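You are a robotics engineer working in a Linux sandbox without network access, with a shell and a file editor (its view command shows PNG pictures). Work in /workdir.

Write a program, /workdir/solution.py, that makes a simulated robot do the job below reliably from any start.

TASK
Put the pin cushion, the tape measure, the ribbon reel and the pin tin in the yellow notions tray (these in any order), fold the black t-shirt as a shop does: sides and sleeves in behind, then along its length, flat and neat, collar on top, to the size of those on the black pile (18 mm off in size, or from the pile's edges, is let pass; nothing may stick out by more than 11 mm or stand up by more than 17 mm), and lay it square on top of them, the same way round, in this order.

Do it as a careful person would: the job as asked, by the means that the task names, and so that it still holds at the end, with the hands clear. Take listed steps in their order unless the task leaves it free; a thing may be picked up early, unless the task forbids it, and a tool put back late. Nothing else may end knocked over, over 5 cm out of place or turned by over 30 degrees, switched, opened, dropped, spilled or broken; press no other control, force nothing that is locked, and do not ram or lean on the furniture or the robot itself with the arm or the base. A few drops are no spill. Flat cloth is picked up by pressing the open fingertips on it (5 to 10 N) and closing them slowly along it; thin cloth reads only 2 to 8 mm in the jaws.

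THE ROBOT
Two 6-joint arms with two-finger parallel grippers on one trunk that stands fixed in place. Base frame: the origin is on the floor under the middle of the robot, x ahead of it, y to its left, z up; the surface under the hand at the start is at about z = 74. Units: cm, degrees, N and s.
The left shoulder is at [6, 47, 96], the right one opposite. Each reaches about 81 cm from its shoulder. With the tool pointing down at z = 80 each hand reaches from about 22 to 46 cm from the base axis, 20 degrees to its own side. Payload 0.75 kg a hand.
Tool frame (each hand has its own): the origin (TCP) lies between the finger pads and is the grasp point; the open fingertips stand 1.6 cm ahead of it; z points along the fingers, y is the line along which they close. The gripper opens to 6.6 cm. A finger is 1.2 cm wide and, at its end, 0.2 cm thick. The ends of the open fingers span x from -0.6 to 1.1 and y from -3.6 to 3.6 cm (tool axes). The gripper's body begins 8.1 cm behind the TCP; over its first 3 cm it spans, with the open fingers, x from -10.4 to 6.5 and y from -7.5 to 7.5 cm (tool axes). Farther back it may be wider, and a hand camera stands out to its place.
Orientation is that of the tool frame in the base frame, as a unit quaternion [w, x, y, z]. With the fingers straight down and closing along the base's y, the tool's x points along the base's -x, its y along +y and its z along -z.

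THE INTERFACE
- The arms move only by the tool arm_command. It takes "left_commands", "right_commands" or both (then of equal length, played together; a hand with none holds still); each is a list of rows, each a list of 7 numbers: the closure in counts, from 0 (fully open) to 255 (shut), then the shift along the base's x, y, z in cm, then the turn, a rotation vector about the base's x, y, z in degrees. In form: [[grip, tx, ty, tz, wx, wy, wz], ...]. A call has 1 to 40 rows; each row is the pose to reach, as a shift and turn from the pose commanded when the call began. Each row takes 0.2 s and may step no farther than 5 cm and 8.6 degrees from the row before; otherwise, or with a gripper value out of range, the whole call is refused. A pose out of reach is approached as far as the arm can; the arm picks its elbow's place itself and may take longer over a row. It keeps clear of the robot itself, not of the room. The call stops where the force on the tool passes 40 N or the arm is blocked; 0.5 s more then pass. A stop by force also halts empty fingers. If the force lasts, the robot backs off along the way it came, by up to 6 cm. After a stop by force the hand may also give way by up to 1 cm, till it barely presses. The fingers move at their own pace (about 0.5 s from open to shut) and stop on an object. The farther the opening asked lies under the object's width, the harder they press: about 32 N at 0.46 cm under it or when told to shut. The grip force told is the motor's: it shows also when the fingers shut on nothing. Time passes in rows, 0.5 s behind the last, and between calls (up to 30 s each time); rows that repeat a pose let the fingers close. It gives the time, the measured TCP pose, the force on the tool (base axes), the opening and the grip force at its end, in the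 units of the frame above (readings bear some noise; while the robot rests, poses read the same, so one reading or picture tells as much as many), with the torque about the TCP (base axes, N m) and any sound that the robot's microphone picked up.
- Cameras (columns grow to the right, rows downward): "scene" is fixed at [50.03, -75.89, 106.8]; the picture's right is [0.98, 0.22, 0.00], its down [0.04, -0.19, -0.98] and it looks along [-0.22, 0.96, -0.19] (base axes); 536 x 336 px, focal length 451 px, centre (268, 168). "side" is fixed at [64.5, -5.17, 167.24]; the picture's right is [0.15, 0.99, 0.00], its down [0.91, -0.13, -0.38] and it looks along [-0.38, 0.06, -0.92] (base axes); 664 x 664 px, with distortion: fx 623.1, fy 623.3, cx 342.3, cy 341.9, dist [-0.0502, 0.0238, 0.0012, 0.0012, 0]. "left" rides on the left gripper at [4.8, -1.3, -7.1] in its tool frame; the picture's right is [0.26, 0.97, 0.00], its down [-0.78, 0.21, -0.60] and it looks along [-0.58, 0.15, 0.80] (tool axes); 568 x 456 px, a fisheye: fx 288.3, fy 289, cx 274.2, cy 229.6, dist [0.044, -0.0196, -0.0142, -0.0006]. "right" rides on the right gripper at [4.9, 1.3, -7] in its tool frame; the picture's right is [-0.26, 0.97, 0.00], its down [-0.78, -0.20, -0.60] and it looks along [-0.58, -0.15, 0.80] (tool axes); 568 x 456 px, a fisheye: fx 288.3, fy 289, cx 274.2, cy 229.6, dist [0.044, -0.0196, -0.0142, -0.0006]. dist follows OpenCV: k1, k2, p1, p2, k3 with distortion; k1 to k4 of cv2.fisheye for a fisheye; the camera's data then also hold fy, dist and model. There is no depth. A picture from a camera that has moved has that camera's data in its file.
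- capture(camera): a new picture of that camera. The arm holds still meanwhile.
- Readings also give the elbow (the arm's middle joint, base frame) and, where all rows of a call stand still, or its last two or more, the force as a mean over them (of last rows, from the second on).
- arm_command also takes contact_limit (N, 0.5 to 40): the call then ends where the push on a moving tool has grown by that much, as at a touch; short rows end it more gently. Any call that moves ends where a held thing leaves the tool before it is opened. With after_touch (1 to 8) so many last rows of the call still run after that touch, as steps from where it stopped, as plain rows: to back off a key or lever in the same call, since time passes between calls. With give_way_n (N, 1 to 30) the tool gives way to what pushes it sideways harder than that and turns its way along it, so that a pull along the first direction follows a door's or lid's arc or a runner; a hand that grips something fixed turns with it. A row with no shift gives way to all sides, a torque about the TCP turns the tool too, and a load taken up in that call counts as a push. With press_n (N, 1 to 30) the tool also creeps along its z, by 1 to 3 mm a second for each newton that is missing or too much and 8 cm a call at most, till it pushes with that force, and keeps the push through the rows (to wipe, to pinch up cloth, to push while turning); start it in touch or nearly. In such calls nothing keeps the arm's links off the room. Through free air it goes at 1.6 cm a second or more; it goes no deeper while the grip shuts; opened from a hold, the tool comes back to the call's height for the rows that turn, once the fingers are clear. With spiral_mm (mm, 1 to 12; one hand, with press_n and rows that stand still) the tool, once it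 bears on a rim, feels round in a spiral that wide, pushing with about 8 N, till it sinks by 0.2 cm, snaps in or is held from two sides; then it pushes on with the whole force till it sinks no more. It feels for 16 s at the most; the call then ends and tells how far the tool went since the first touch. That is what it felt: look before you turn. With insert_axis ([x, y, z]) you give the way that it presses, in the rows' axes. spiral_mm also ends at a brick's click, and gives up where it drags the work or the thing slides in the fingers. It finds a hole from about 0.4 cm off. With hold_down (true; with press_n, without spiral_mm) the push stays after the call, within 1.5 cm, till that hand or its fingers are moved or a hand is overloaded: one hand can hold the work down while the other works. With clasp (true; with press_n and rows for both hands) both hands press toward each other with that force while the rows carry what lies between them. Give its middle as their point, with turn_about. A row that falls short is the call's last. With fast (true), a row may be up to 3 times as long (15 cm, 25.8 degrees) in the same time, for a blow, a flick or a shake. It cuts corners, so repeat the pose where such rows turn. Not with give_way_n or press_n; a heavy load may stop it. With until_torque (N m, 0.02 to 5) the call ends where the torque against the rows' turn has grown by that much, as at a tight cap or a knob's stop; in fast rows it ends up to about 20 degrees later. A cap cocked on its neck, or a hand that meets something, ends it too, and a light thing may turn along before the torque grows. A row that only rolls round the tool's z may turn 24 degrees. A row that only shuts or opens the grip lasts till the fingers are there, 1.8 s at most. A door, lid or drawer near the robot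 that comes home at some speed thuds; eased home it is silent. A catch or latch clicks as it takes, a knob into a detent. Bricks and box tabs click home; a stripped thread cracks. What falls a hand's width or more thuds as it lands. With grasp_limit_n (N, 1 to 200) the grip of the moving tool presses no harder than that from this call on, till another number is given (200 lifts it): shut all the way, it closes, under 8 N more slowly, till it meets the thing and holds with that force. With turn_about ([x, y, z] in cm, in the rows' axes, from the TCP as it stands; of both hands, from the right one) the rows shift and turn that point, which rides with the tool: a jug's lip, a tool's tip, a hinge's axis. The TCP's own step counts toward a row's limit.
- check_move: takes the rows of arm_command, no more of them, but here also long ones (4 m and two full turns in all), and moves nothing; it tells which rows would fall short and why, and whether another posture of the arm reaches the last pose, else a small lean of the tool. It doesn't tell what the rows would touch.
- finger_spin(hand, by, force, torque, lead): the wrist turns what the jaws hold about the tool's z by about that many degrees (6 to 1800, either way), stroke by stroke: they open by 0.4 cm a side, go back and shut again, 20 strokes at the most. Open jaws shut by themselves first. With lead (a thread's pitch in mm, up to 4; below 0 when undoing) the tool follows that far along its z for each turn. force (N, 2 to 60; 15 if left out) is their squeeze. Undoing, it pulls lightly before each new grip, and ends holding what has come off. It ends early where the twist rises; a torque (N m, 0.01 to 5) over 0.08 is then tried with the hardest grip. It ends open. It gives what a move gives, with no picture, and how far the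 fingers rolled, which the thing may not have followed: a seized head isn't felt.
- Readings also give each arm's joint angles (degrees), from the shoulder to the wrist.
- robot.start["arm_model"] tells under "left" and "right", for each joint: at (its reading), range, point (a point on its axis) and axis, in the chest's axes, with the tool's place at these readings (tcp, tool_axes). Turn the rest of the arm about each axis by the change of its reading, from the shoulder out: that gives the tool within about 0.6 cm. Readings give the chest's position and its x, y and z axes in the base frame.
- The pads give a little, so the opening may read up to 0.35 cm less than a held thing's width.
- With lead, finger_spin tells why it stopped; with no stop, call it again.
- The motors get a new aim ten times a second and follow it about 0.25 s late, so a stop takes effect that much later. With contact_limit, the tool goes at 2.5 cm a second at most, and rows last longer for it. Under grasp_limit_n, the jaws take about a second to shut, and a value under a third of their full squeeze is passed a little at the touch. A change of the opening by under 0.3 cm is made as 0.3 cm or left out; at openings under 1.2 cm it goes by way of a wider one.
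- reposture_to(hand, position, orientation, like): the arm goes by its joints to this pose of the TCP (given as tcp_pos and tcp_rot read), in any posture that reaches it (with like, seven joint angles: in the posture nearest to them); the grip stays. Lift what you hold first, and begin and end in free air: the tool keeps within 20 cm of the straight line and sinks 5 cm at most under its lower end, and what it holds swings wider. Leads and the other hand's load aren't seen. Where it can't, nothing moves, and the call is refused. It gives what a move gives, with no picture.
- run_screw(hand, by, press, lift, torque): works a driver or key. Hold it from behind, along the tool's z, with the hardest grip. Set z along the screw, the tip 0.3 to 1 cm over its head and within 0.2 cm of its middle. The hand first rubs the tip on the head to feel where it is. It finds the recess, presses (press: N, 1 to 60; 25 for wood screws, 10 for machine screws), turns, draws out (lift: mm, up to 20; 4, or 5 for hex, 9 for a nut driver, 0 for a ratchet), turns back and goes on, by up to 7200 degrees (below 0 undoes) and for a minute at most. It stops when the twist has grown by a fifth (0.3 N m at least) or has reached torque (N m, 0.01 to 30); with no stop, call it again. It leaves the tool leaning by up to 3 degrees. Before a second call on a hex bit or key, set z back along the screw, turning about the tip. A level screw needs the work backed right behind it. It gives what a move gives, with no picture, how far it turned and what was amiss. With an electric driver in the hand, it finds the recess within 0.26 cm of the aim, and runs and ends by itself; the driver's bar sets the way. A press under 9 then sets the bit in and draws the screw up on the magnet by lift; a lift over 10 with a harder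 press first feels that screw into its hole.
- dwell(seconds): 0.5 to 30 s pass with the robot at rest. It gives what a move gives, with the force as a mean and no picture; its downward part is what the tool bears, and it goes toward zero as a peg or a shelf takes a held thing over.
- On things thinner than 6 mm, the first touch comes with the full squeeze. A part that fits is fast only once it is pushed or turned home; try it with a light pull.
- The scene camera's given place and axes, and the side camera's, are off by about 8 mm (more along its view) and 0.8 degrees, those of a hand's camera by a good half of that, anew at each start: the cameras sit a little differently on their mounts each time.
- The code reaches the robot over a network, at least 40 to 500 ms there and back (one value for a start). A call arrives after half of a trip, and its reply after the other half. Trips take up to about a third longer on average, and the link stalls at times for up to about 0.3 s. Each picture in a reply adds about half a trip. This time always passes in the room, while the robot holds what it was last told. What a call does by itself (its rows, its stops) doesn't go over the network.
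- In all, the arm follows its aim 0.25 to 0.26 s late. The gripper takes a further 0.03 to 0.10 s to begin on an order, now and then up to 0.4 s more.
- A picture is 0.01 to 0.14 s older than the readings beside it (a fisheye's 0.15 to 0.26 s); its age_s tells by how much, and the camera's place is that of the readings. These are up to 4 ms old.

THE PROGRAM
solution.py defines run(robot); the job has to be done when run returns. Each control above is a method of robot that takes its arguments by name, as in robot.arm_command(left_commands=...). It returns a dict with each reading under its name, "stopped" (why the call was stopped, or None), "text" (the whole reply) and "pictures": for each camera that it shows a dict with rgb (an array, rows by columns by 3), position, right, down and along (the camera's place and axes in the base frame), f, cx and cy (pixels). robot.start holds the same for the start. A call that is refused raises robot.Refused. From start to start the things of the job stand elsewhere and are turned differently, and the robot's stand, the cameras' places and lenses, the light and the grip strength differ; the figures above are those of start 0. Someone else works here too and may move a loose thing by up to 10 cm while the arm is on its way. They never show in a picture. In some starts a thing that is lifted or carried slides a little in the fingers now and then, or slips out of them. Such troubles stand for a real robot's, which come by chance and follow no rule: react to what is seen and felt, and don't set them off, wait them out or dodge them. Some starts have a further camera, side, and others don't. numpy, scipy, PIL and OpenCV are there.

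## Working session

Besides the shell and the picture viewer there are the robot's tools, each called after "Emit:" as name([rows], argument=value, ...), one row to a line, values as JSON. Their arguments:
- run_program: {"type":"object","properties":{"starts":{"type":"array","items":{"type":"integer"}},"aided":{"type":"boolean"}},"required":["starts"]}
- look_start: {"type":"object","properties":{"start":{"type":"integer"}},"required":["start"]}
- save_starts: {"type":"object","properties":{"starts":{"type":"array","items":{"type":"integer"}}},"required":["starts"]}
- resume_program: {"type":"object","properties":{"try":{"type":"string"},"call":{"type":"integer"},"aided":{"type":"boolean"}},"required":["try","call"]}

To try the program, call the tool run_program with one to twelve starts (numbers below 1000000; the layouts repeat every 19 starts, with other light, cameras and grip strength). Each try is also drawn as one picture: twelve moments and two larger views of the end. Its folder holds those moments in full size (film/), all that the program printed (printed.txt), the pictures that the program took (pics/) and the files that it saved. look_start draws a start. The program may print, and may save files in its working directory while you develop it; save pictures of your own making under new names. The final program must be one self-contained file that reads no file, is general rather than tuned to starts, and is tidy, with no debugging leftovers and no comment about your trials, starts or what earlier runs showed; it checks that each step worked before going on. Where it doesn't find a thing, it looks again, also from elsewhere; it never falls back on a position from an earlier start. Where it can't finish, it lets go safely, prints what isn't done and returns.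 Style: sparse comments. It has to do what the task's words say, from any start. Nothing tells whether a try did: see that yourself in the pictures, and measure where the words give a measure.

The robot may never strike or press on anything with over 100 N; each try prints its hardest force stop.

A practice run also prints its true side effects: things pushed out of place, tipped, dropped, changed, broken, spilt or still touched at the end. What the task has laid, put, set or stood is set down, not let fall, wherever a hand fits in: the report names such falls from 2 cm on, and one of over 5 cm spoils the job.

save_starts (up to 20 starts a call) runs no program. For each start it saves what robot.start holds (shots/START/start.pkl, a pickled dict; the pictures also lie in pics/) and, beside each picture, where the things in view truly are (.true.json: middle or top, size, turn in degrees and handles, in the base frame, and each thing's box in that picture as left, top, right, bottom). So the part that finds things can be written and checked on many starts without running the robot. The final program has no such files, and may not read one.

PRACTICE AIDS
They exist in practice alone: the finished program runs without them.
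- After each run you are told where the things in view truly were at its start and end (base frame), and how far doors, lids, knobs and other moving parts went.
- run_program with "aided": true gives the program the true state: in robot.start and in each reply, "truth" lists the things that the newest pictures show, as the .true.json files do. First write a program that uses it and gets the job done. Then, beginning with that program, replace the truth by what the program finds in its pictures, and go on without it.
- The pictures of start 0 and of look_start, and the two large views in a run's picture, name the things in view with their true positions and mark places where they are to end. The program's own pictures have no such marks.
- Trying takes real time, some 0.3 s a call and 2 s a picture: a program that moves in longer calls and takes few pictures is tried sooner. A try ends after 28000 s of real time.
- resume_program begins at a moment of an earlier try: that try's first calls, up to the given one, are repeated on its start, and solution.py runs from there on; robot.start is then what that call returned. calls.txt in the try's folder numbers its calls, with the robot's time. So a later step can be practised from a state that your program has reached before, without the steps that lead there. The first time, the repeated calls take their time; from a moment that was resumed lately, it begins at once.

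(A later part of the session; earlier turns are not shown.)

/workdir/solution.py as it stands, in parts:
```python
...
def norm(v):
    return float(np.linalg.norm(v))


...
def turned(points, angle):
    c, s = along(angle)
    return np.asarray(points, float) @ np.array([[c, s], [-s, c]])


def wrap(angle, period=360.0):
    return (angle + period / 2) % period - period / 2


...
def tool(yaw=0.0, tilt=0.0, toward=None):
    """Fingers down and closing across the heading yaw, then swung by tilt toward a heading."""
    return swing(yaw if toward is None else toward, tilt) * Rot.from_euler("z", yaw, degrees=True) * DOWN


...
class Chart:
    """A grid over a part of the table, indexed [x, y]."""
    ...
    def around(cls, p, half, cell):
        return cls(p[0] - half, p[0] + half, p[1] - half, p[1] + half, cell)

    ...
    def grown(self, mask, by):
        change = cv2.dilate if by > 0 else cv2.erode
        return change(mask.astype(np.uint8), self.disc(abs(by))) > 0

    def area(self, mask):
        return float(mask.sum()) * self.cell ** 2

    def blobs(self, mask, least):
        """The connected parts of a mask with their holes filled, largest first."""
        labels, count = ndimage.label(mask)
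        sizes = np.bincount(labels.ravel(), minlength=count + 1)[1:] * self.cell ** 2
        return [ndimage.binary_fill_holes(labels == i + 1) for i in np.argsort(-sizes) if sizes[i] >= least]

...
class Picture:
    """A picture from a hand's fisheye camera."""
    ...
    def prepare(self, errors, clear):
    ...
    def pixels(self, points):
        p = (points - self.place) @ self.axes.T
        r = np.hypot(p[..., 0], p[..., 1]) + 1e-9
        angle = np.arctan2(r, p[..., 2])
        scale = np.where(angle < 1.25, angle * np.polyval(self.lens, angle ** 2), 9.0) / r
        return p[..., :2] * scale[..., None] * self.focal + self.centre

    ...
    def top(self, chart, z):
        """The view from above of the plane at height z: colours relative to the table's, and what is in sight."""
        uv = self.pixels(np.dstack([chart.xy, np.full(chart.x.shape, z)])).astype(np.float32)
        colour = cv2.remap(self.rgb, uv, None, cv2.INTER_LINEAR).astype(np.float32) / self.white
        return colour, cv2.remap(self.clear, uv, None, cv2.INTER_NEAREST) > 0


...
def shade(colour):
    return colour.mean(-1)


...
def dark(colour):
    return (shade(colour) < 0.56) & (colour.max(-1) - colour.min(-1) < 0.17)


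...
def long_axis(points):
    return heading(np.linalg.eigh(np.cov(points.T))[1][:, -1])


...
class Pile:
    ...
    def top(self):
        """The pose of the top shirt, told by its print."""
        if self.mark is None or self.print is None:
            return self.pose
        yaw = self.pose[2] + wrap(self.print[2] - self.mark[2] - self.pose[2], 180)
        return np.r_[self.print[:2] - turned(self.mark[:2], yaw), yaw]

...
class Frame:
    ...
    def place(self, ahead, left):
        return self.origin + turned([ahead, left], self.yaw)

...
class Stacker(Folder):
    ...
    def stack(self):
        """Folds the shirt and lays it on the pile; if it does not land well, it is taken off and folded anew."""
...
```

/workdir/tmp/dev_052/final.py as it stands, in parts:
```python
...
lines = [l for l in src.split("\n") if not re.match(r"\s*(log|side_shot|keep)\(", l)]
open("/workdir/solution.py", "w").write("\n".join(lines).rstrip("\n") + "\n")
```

View /workdir/tmp/a.png

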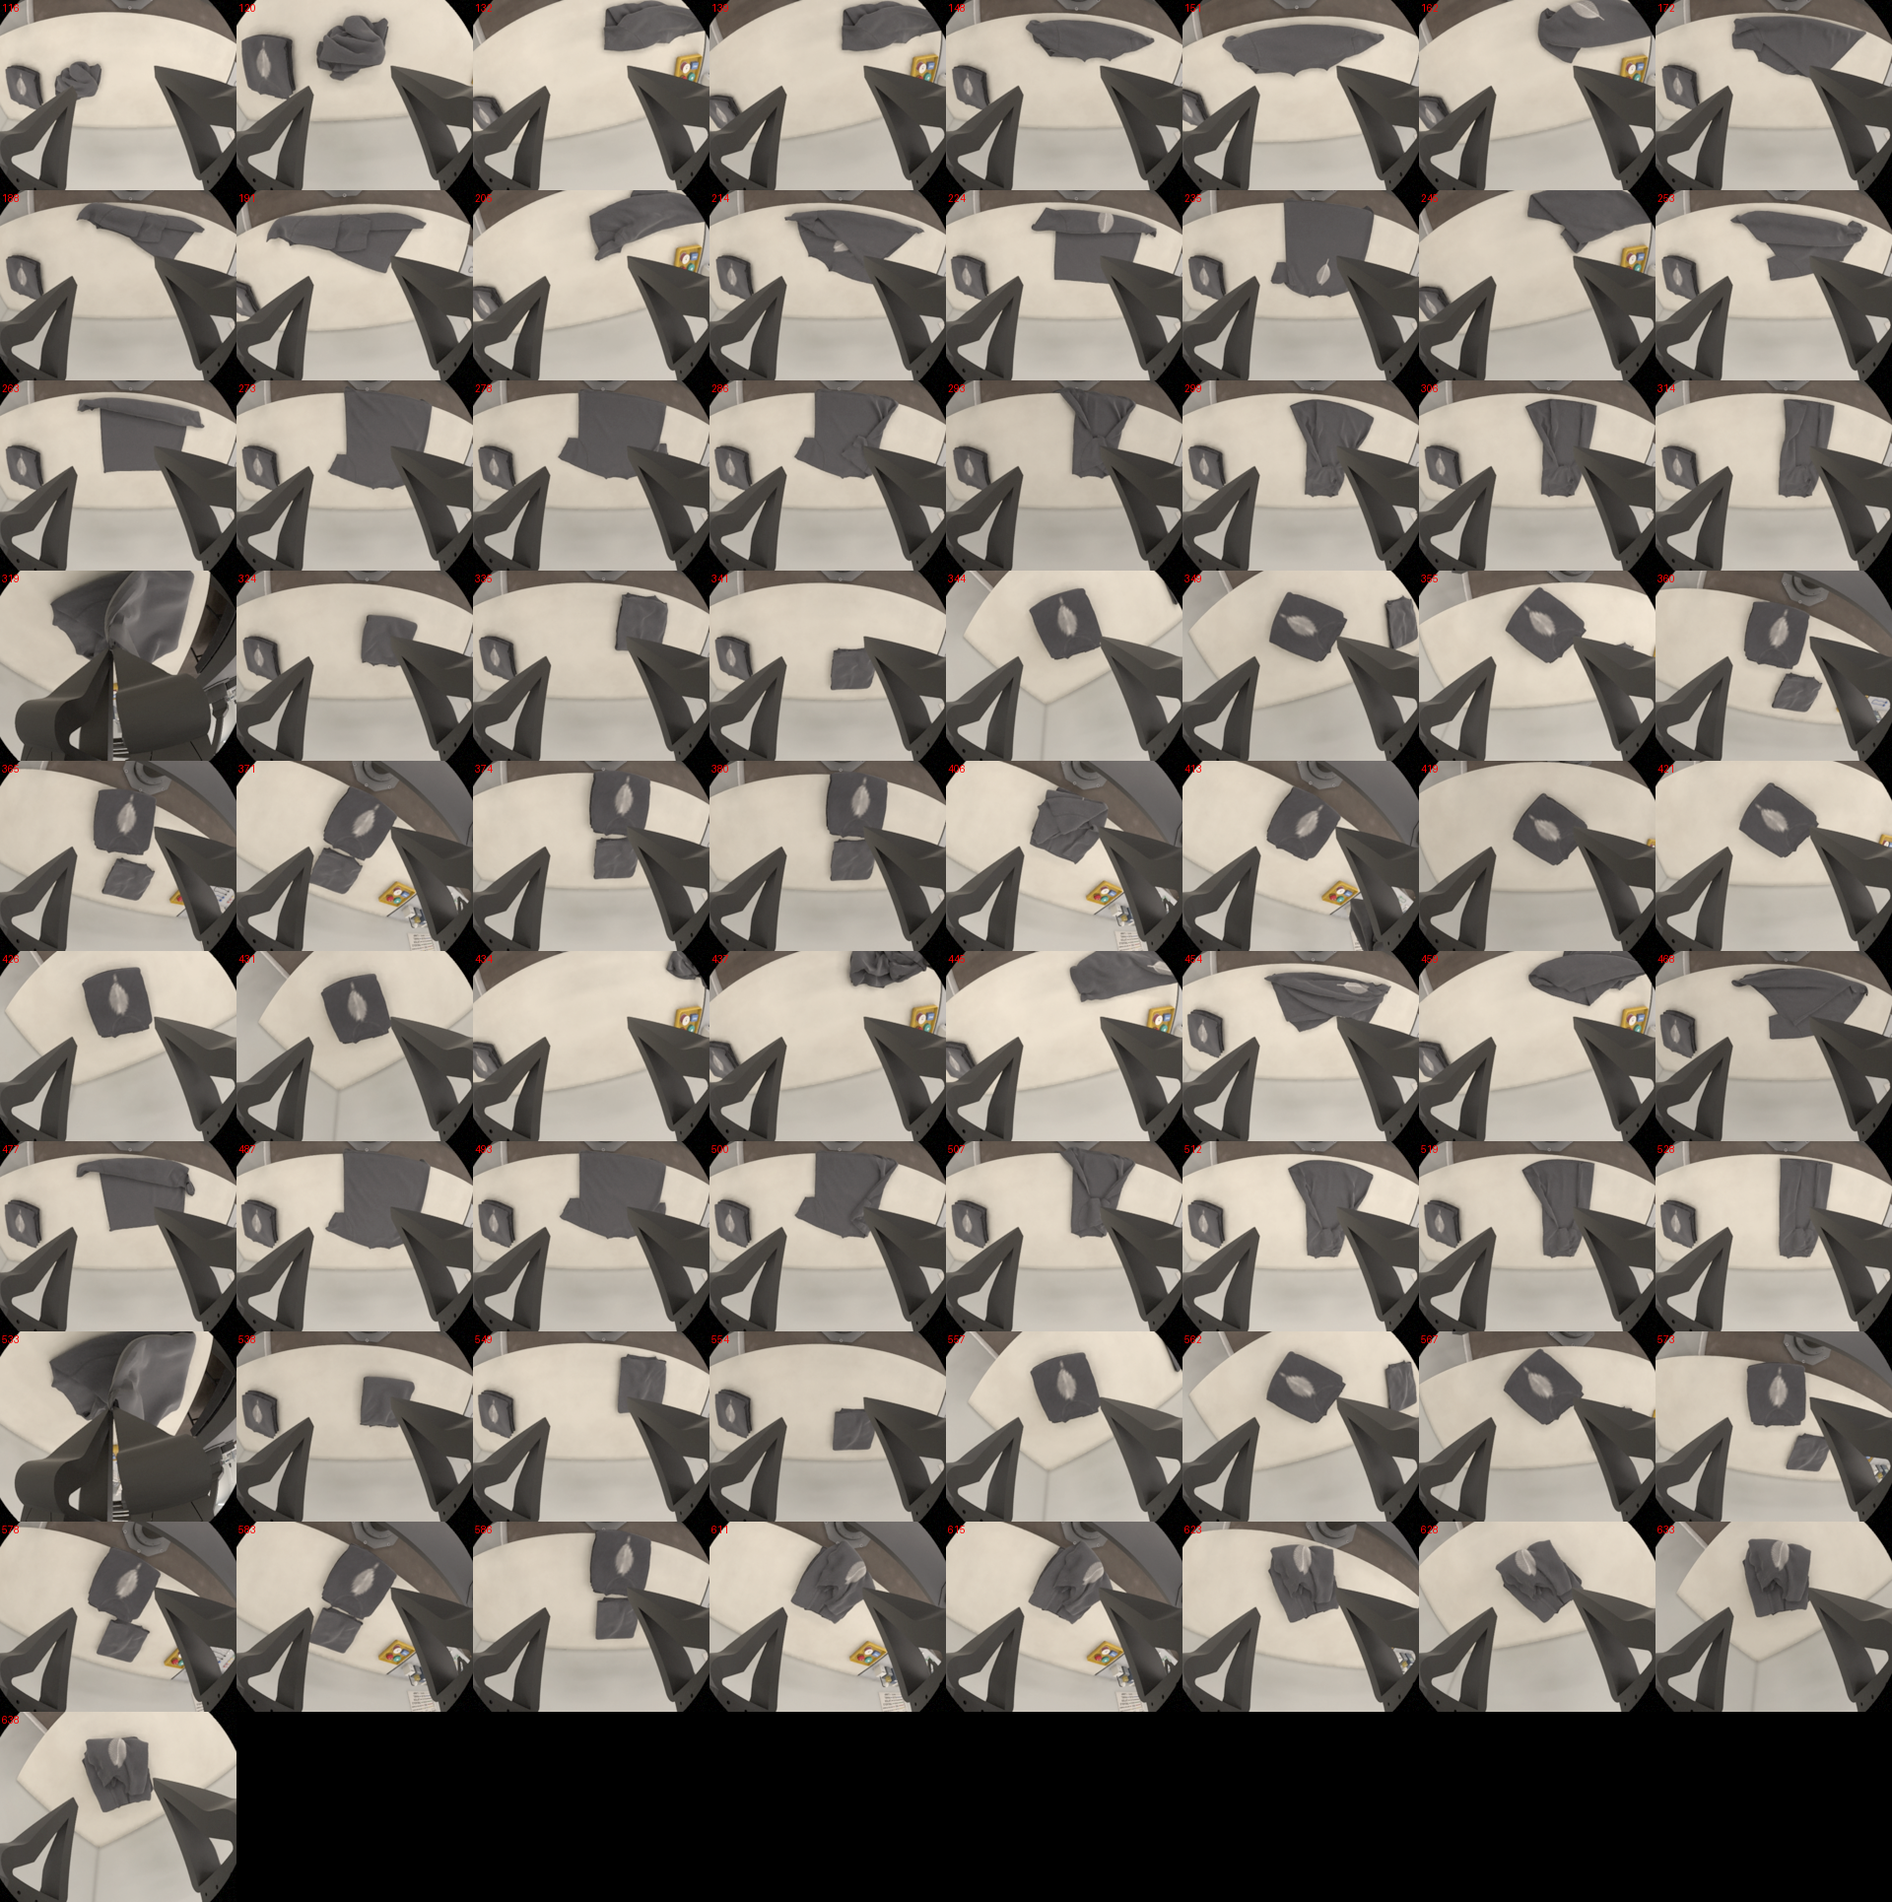

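View /workdir/tmp/b.png

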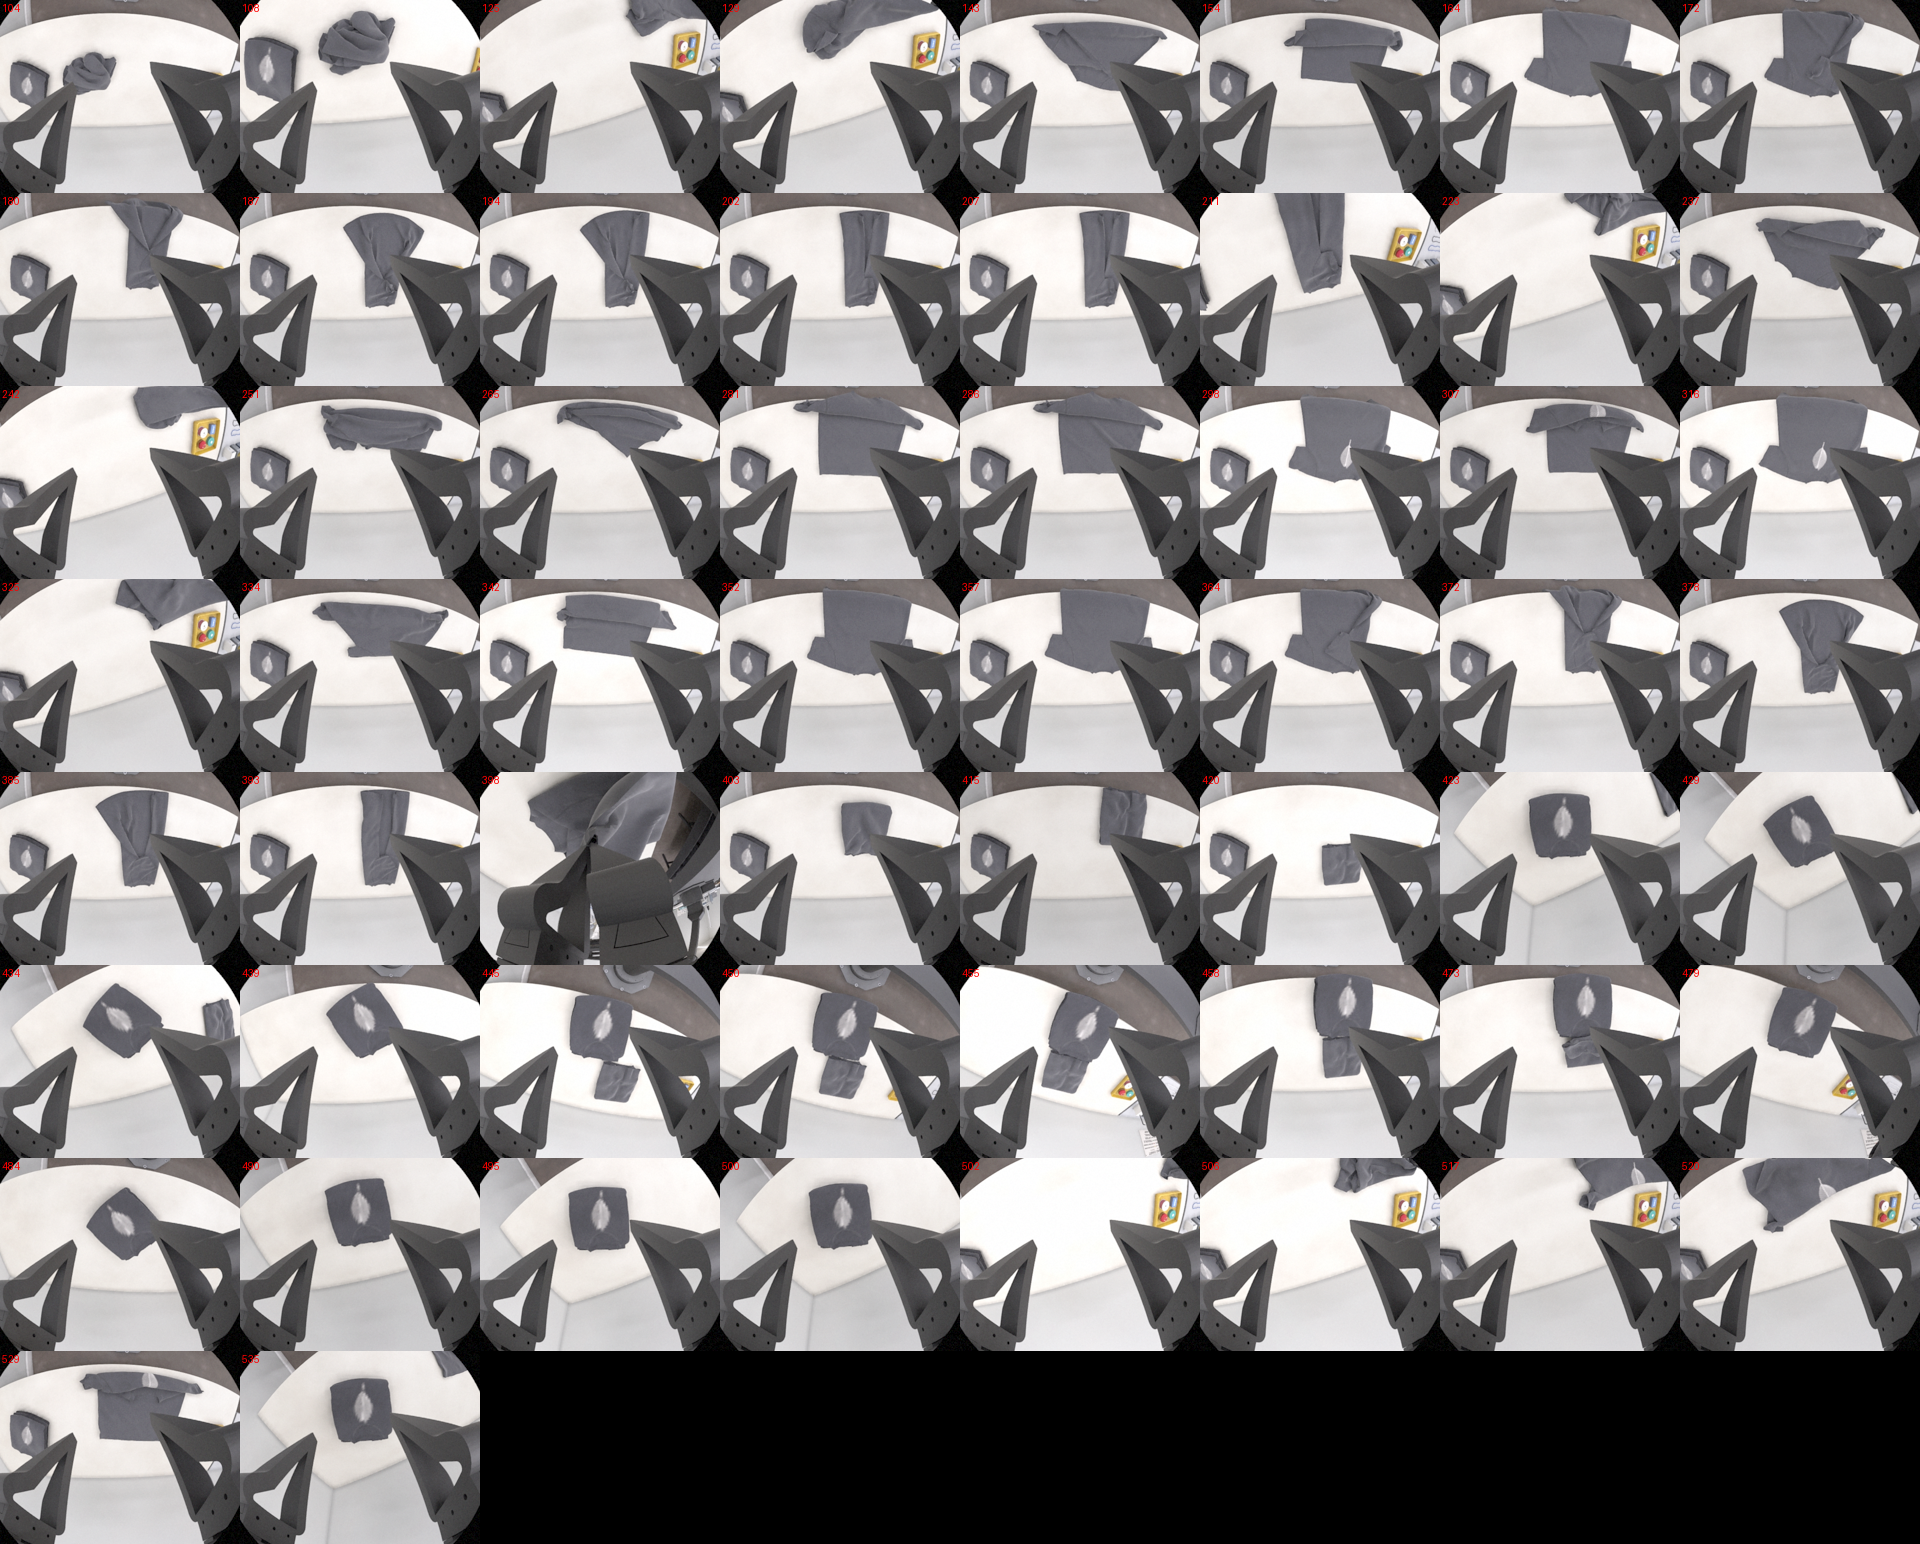

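Emit:
look_start(start=0)

```text
time_s: 0.0
left_tcp_pos: [35.72, 21.65, 101.69]
left_tcp_rot: [-0.005, 0.001, 1.0, 0.005]
left_force: [0.3, 0.3, -0.5]
left_ft_torque: [-0.01, 0.04, 0.01]
left_gripper_width: 6.61
left_grip_force: 0.1
left_joint angles: [40.5, 7.0, 0.0, 89.5, 0.0, 84.4, 40.3]
left_elbow: [13.3, 40.81, 125.11]
right_tcp_pos: [27.17, -9.63, 106.08]
right_tcp_rot: [-0.003, -0.002, 1.0, -0.007]
right_force: [-0.3, 0.5, 0.4]
right_ft_torque: [0.01, -0.02, 0.04]
right_gripper_width: 6.61
right_grip_force: 0.1
right_joint angles: [60.5, 14.7, 0.0, 70.5, -0.1, 95.8, 60.2]
right_elbow: [12.6, -35.41, 123.5]
chest position: [-0.02, 0.01, 96.0]
chest axes: [[1.0, 0.0004, 0.0], [-0.0004, 1.0, 0.0], [0.0, 0.0, 1.0]]
pictures: runs/053_start0/pics/000_scene.png, runs/053_start0/pics/000_right.png, runs/053_start0/pics/000_left.png, runs/053_start0/pics/000_side.png
```

```bash
cd /workdir; cat > tmp/end2.py <<'E'
exec(open('/workdir/solution.py').read())
import json,glob,sys
from PIL import Image
num=lambda f:int(f.split('/')[-1].split('_')[0])
def load(f):
    d=json.load(open(f[:-3]+'json')); d['rgb']=np.array(Image.open(f).convert('RGB'))
    return Picture(d,'right',np.array([45,-55,111.]),tool()).prepare(np.zeros(12),np.ones((456,568),np.uint8))
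def printpose(p,z):
    ch=Chart.around(p.place[:2]+[9,0],20,0.15); col,_=p.top(ch,z); g=shade(col)
    dk=dark(col); solid=ndimage.binary_fill_holes(ch.grown(ch.grown(dk,0.6),-0.6))
    br=solid&(g>1.3*np.median(g[dk])); br=ch.grown(ch.grown(br,-0.8),0.8)
    b=[x for x in ch.blobs(br,15) if ch.area(x)<120]
    if not b: return None
    b=min(b,key=lambda x:norm(ch.xy[x].mean(0)-p.place[:2]-[9,0])); return ch.xy[b].mean(0),wrap(long_axis(ch.xy[b]),180)
tiles=[];S=12
for d in sorted(glob.glob('runs/%s_*'%sys.argv[1])):
    if d[-4:] in sys.argv[2:]: continue
    fs=sorted(glob.glob(d+'/pics/*_right.png'),key=num); n=[num(f) for f in fs]
    k=max(i for i in range(1,len(n)) if n[i]-n[i-1]>19)
    j=max(i for i in range(k) if abs(json.load(open(fs[i][:-3]+'json'))['position'][1]-json.load(open(fs[k][:-3]+'json'))['position'][1])<2.5 and abs(json.load(open(fs[i][:-3]+'json'))['position'][2]-json.load(open(fs[k][:-3]+'json'))['position'][2])<1.5)
    a,b=load(fs[j]),load(fs[k]); r=printpose(a,80.2); r2=printpose(b,81.6)
    yaw=r[1]+3.3; c=r[0]-turned([-2.15,0.62],yaw)
    g=np.stack(np.meshgrid(np.arange(16,-16,-1/S),np.arange(15,-15,-1/S),indexing='ij'),-1); col=[]
    for p,z in ((a,79.8),(b,81.0)):
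        uv=p.pixels(np.dstack([c+turned(g,yaw),np.full(g.shape[:2],z)])).astype(np.float32)
        im=cv2.remap(p.rgb,uv,None,cv2.INTER_CUBIC).astype(float); m=np.median(im[90:-90,70:-70]); im=np.clip(110*(im/m)**1.3,0,255).astype(np.uint8).copy()
        px=lambda q:(int((15-q[1])*S),int((16-q[0])*S))
        cv2.rectangle(im,px((11.6,10.2)),px((-11.6,-10.2)),(0,255,0),1); cv2.rectangle(im,px((13.4,12)),px((-13.4,-12)),(255,0,0),1); cv2.rectangle(im,px((9.8,8.4)),px((-9.8,-8.4)),(255,0,0),1)
        cv2.putText(im,d[-4:],(3,14),0,0.5,(0,0,255),1); col.append(im)
    print(d[-4:],n[j],n[k],'print',turned(r2[0]-c,-yaw).round(1),round(r2[1]-yaw,1))
    tiles.append(np.vstack(col))
Image.fromarray(np.vstack([np.hstack(tiles[i:i+5]) for i in range(0,len(tiles),5)])).save('tmp/a.png')
E
python tmp/end2.py 052 5024 5032
```

```text
5016 268 304 print [-0.5  0.1] -11.2
5017 326 355 print [-1.7  0.4] -3.0
5019 267 303 print [-1.9 -0.7] -3.2
5020 278 304 print [-2.4 -0.9] -4.4
5021 274 316 print [-4.1  0.3] -3.4
5023 272 301 print [-0.9  1.3] -8.3
5025 274 310 print [-1.2 -0.1] -2.3
5026 259 296 print [-3.   0.4] -2.9
5029 256 286 print [-1.1  0.2] -2.9
5031 265 292 print [-2.8 -0.8] -6.0
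```

View /workdir/tmp/a.png

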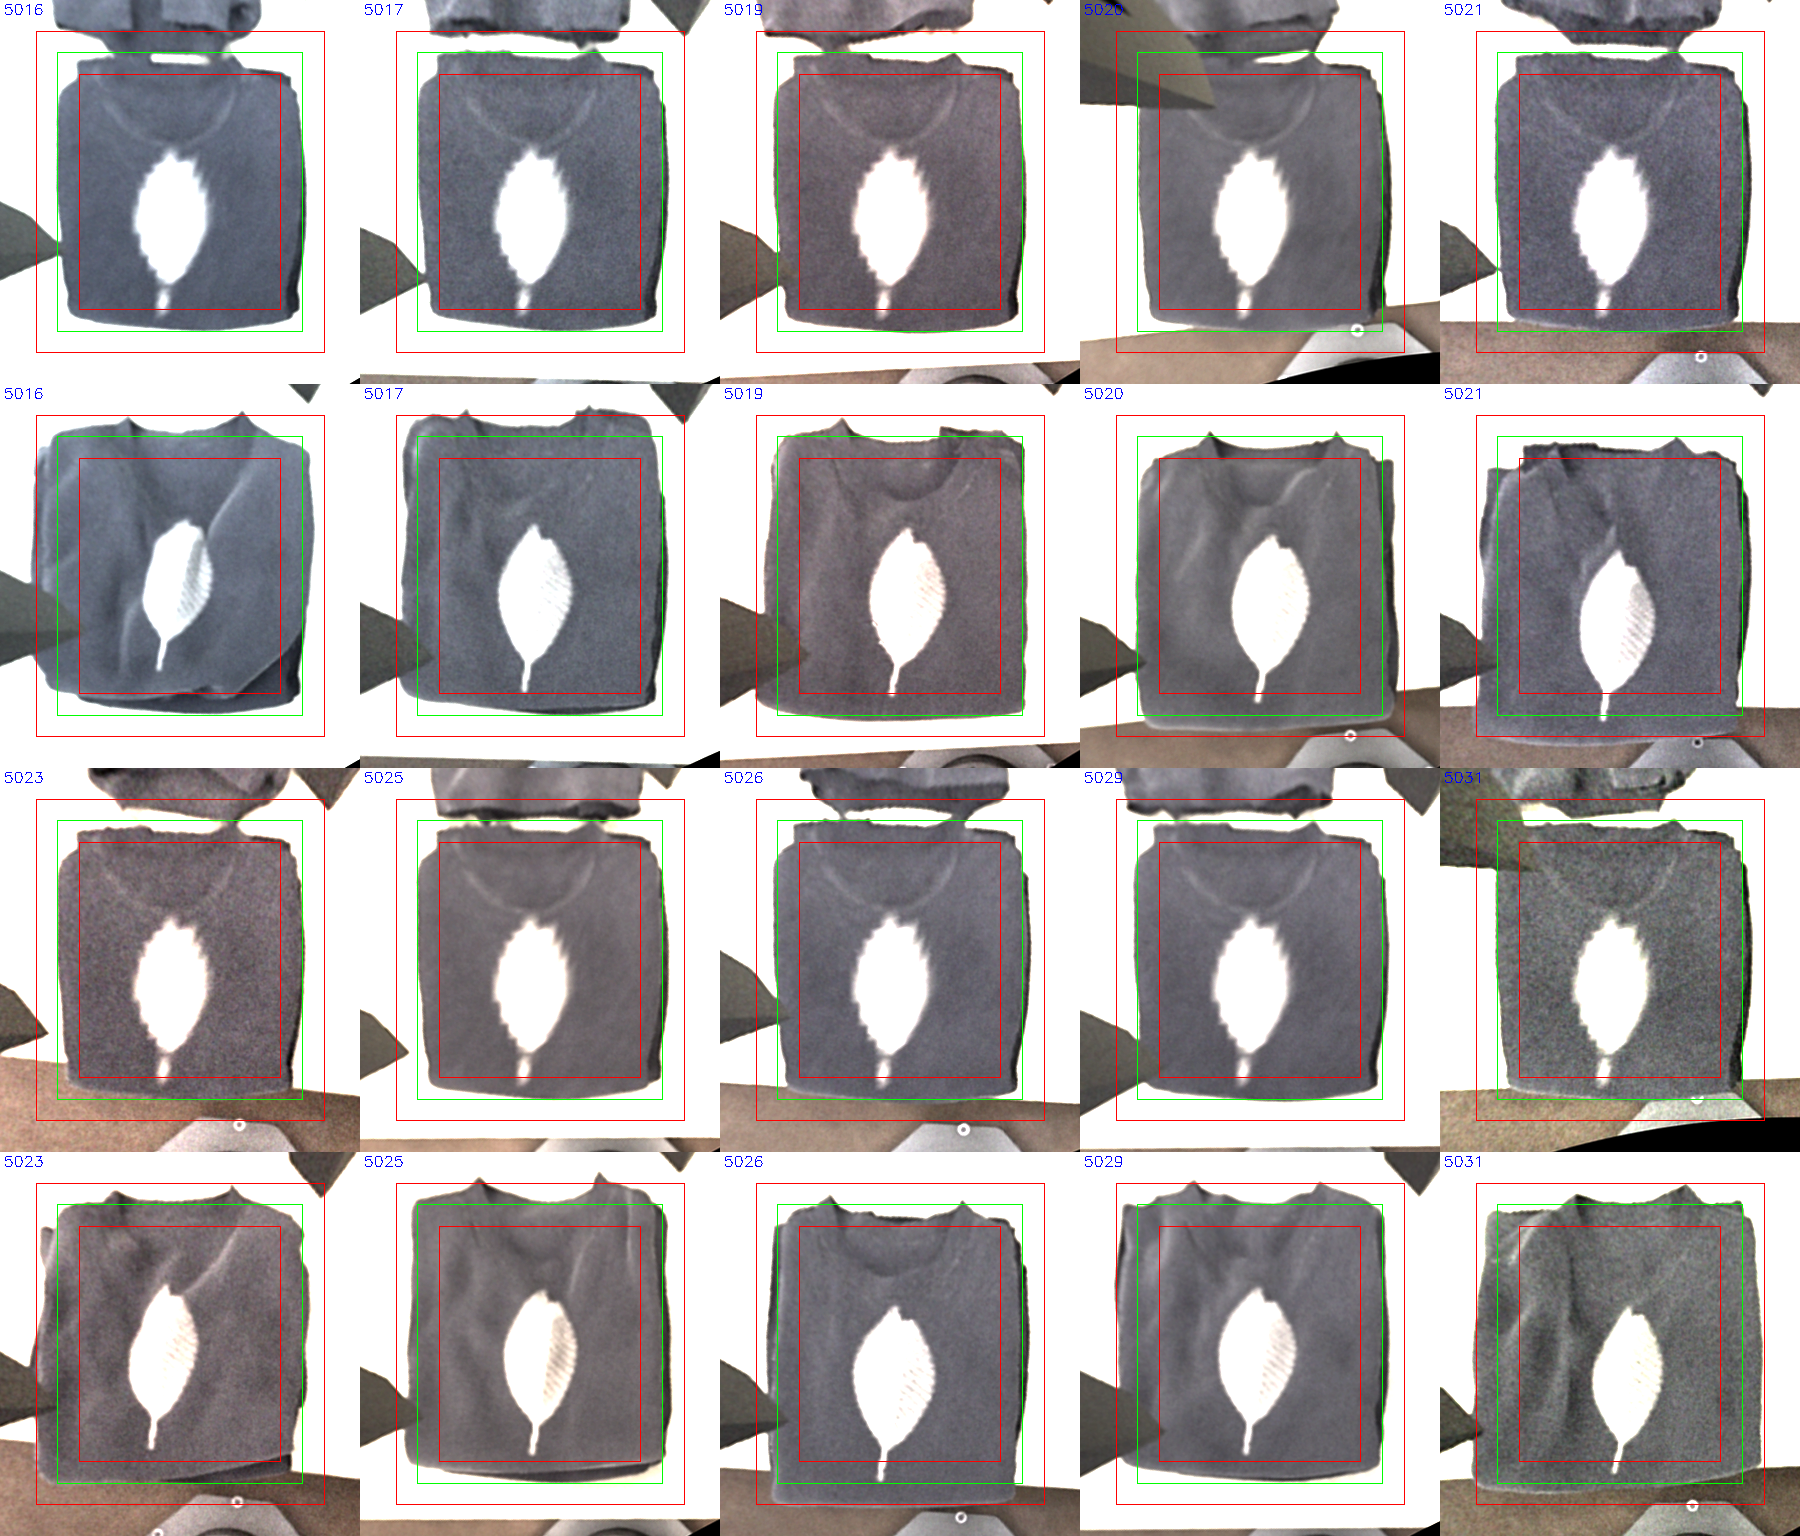

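```bash
cd /workdir && cmp solution.py tmp/final_052.py && echo same && grep -n "PATIENCE" solution.py dev/*.py && wc -l solution.py && grep -n "def inspect" -A45 solution.py
```

```text
same
solution.py:1436:PATIENCE = 1100.0
solution.py:1613:        while self.arms.reply["time_s"] < PATIENCE:
solution.py:1776:                if self.arms.reply["time_s"] > PATIENCE:
dev/e_fold.py:6:PATIENCE = 1100.0
dev/e_fold.py:192:        while self.arms.reply["time_s"] < PATIENCE:
dev/e_fold.py:364:                if self.arms.reply["time_s"] > PATIENCE:
1816 solution.py
1729:    def inspect(self, goal):
1730-        """The size of the shirt's outline on the pile; it has to lie there square and face up."""
1731-        edge, patch, raised = self.pile.sight()
1732-        edge = raised(edge, self.pile.height + 1.1)
1733-        pose, size = fit_rectangle(edge[None], (*goal.origin, goal.yaw), FOLDED, 3.0)
1734-        out = off_square(edge, pose[:2], pose[2], size / 2).max()
1735-        collar_away = len(patch) and goal.local(raised(patch, self.pile.height + 2).mean(0))[0] < 0
1736-        askew = norm(pose[:2] - goal.origin) > 2 or abs(pose[2] - goal.yaw) > 6.5
1737-        if askew or not collar_away or np.abs(size - FOLDED).max() > 3 or out > 2:
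1738-            raise Slip("the shirt does not lie neatly on the pile")
1739-        return size
1740-
1741-    def take_off(self):
1742-        """Gets the shirt into the left hand, from on the pile or beside it, and holds it out of the pile's way."""
1743-        arms, pile = self.arms, self.pile
1744-        arms.withdraw()
1745-        for _ in range(3):
1746-            middle = pile.pose[:2]
1747-            if not self.gather({"left": (middle, level_tool("left", middle, 0))}, pile.height):
1748-                self.let_go(["left"])
1749-                self.survey()
1750-                edge = outline(self.chart, self.mask)
1751-                crowded = 3 * np.maximum(6 - off_square(edge, middle, pile.pose[2], pile.size / 2), 0)
1752-                tips = {h: edge[np.argmin(np.linalg.norm(edge - SHOULDER[h][:2], axis=1) + crowded)] for h in HANDS}
1753-                hand = "left" if distance("left", tips["left"]) < 67 else "right"
1754-                arms.rest(other(hand))
1755-                if self.pinch({hand: self.corner(tips[hand], 2.5)}) and hand == "right":
1756-                    arms.move({hand: [(arms.aim[hand][0] + 35 * UP, None, None), (at(middle, TABLE + 35), None, None),
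1757-                                      (at(middle, TABLE + pile.height + 5), None, None)]})
1758-            if self.holds("left"):
1759-                arms.move({"left": [(at(arms.aim["left"][0], 128), None, None), ((42, 22, 130), tool(-30, 50), None)]})
1760-                pile.beside = None
1761-                return
1762-            arms.withdraw()
1763-        raise Trouble("the shirt could not be taken up anew")
1764-
1765-    def stack(self):
1766-        """Folds the shirt and lays it on the pile; if it does not land well, it is taken off and folded anew."""
1767-        pile = self.pile
1768-        while True:
1769-            self.fold()
1770-            pile.fetch()
1771-            try:
1772-                goal = self.lay_on_pile()
1773-                self.smooth(goal)
1774-                return pile.topped(self.inspect(goal))
```

```bash
cd /workdir && grep -n "^def run" -A90 solution.py
```

```text
1814:def run(robot):
1815-    arms = Arms(robot)
1816-    attempt(arms, "finding the things, and all that follows", lambda: work(arms))
```

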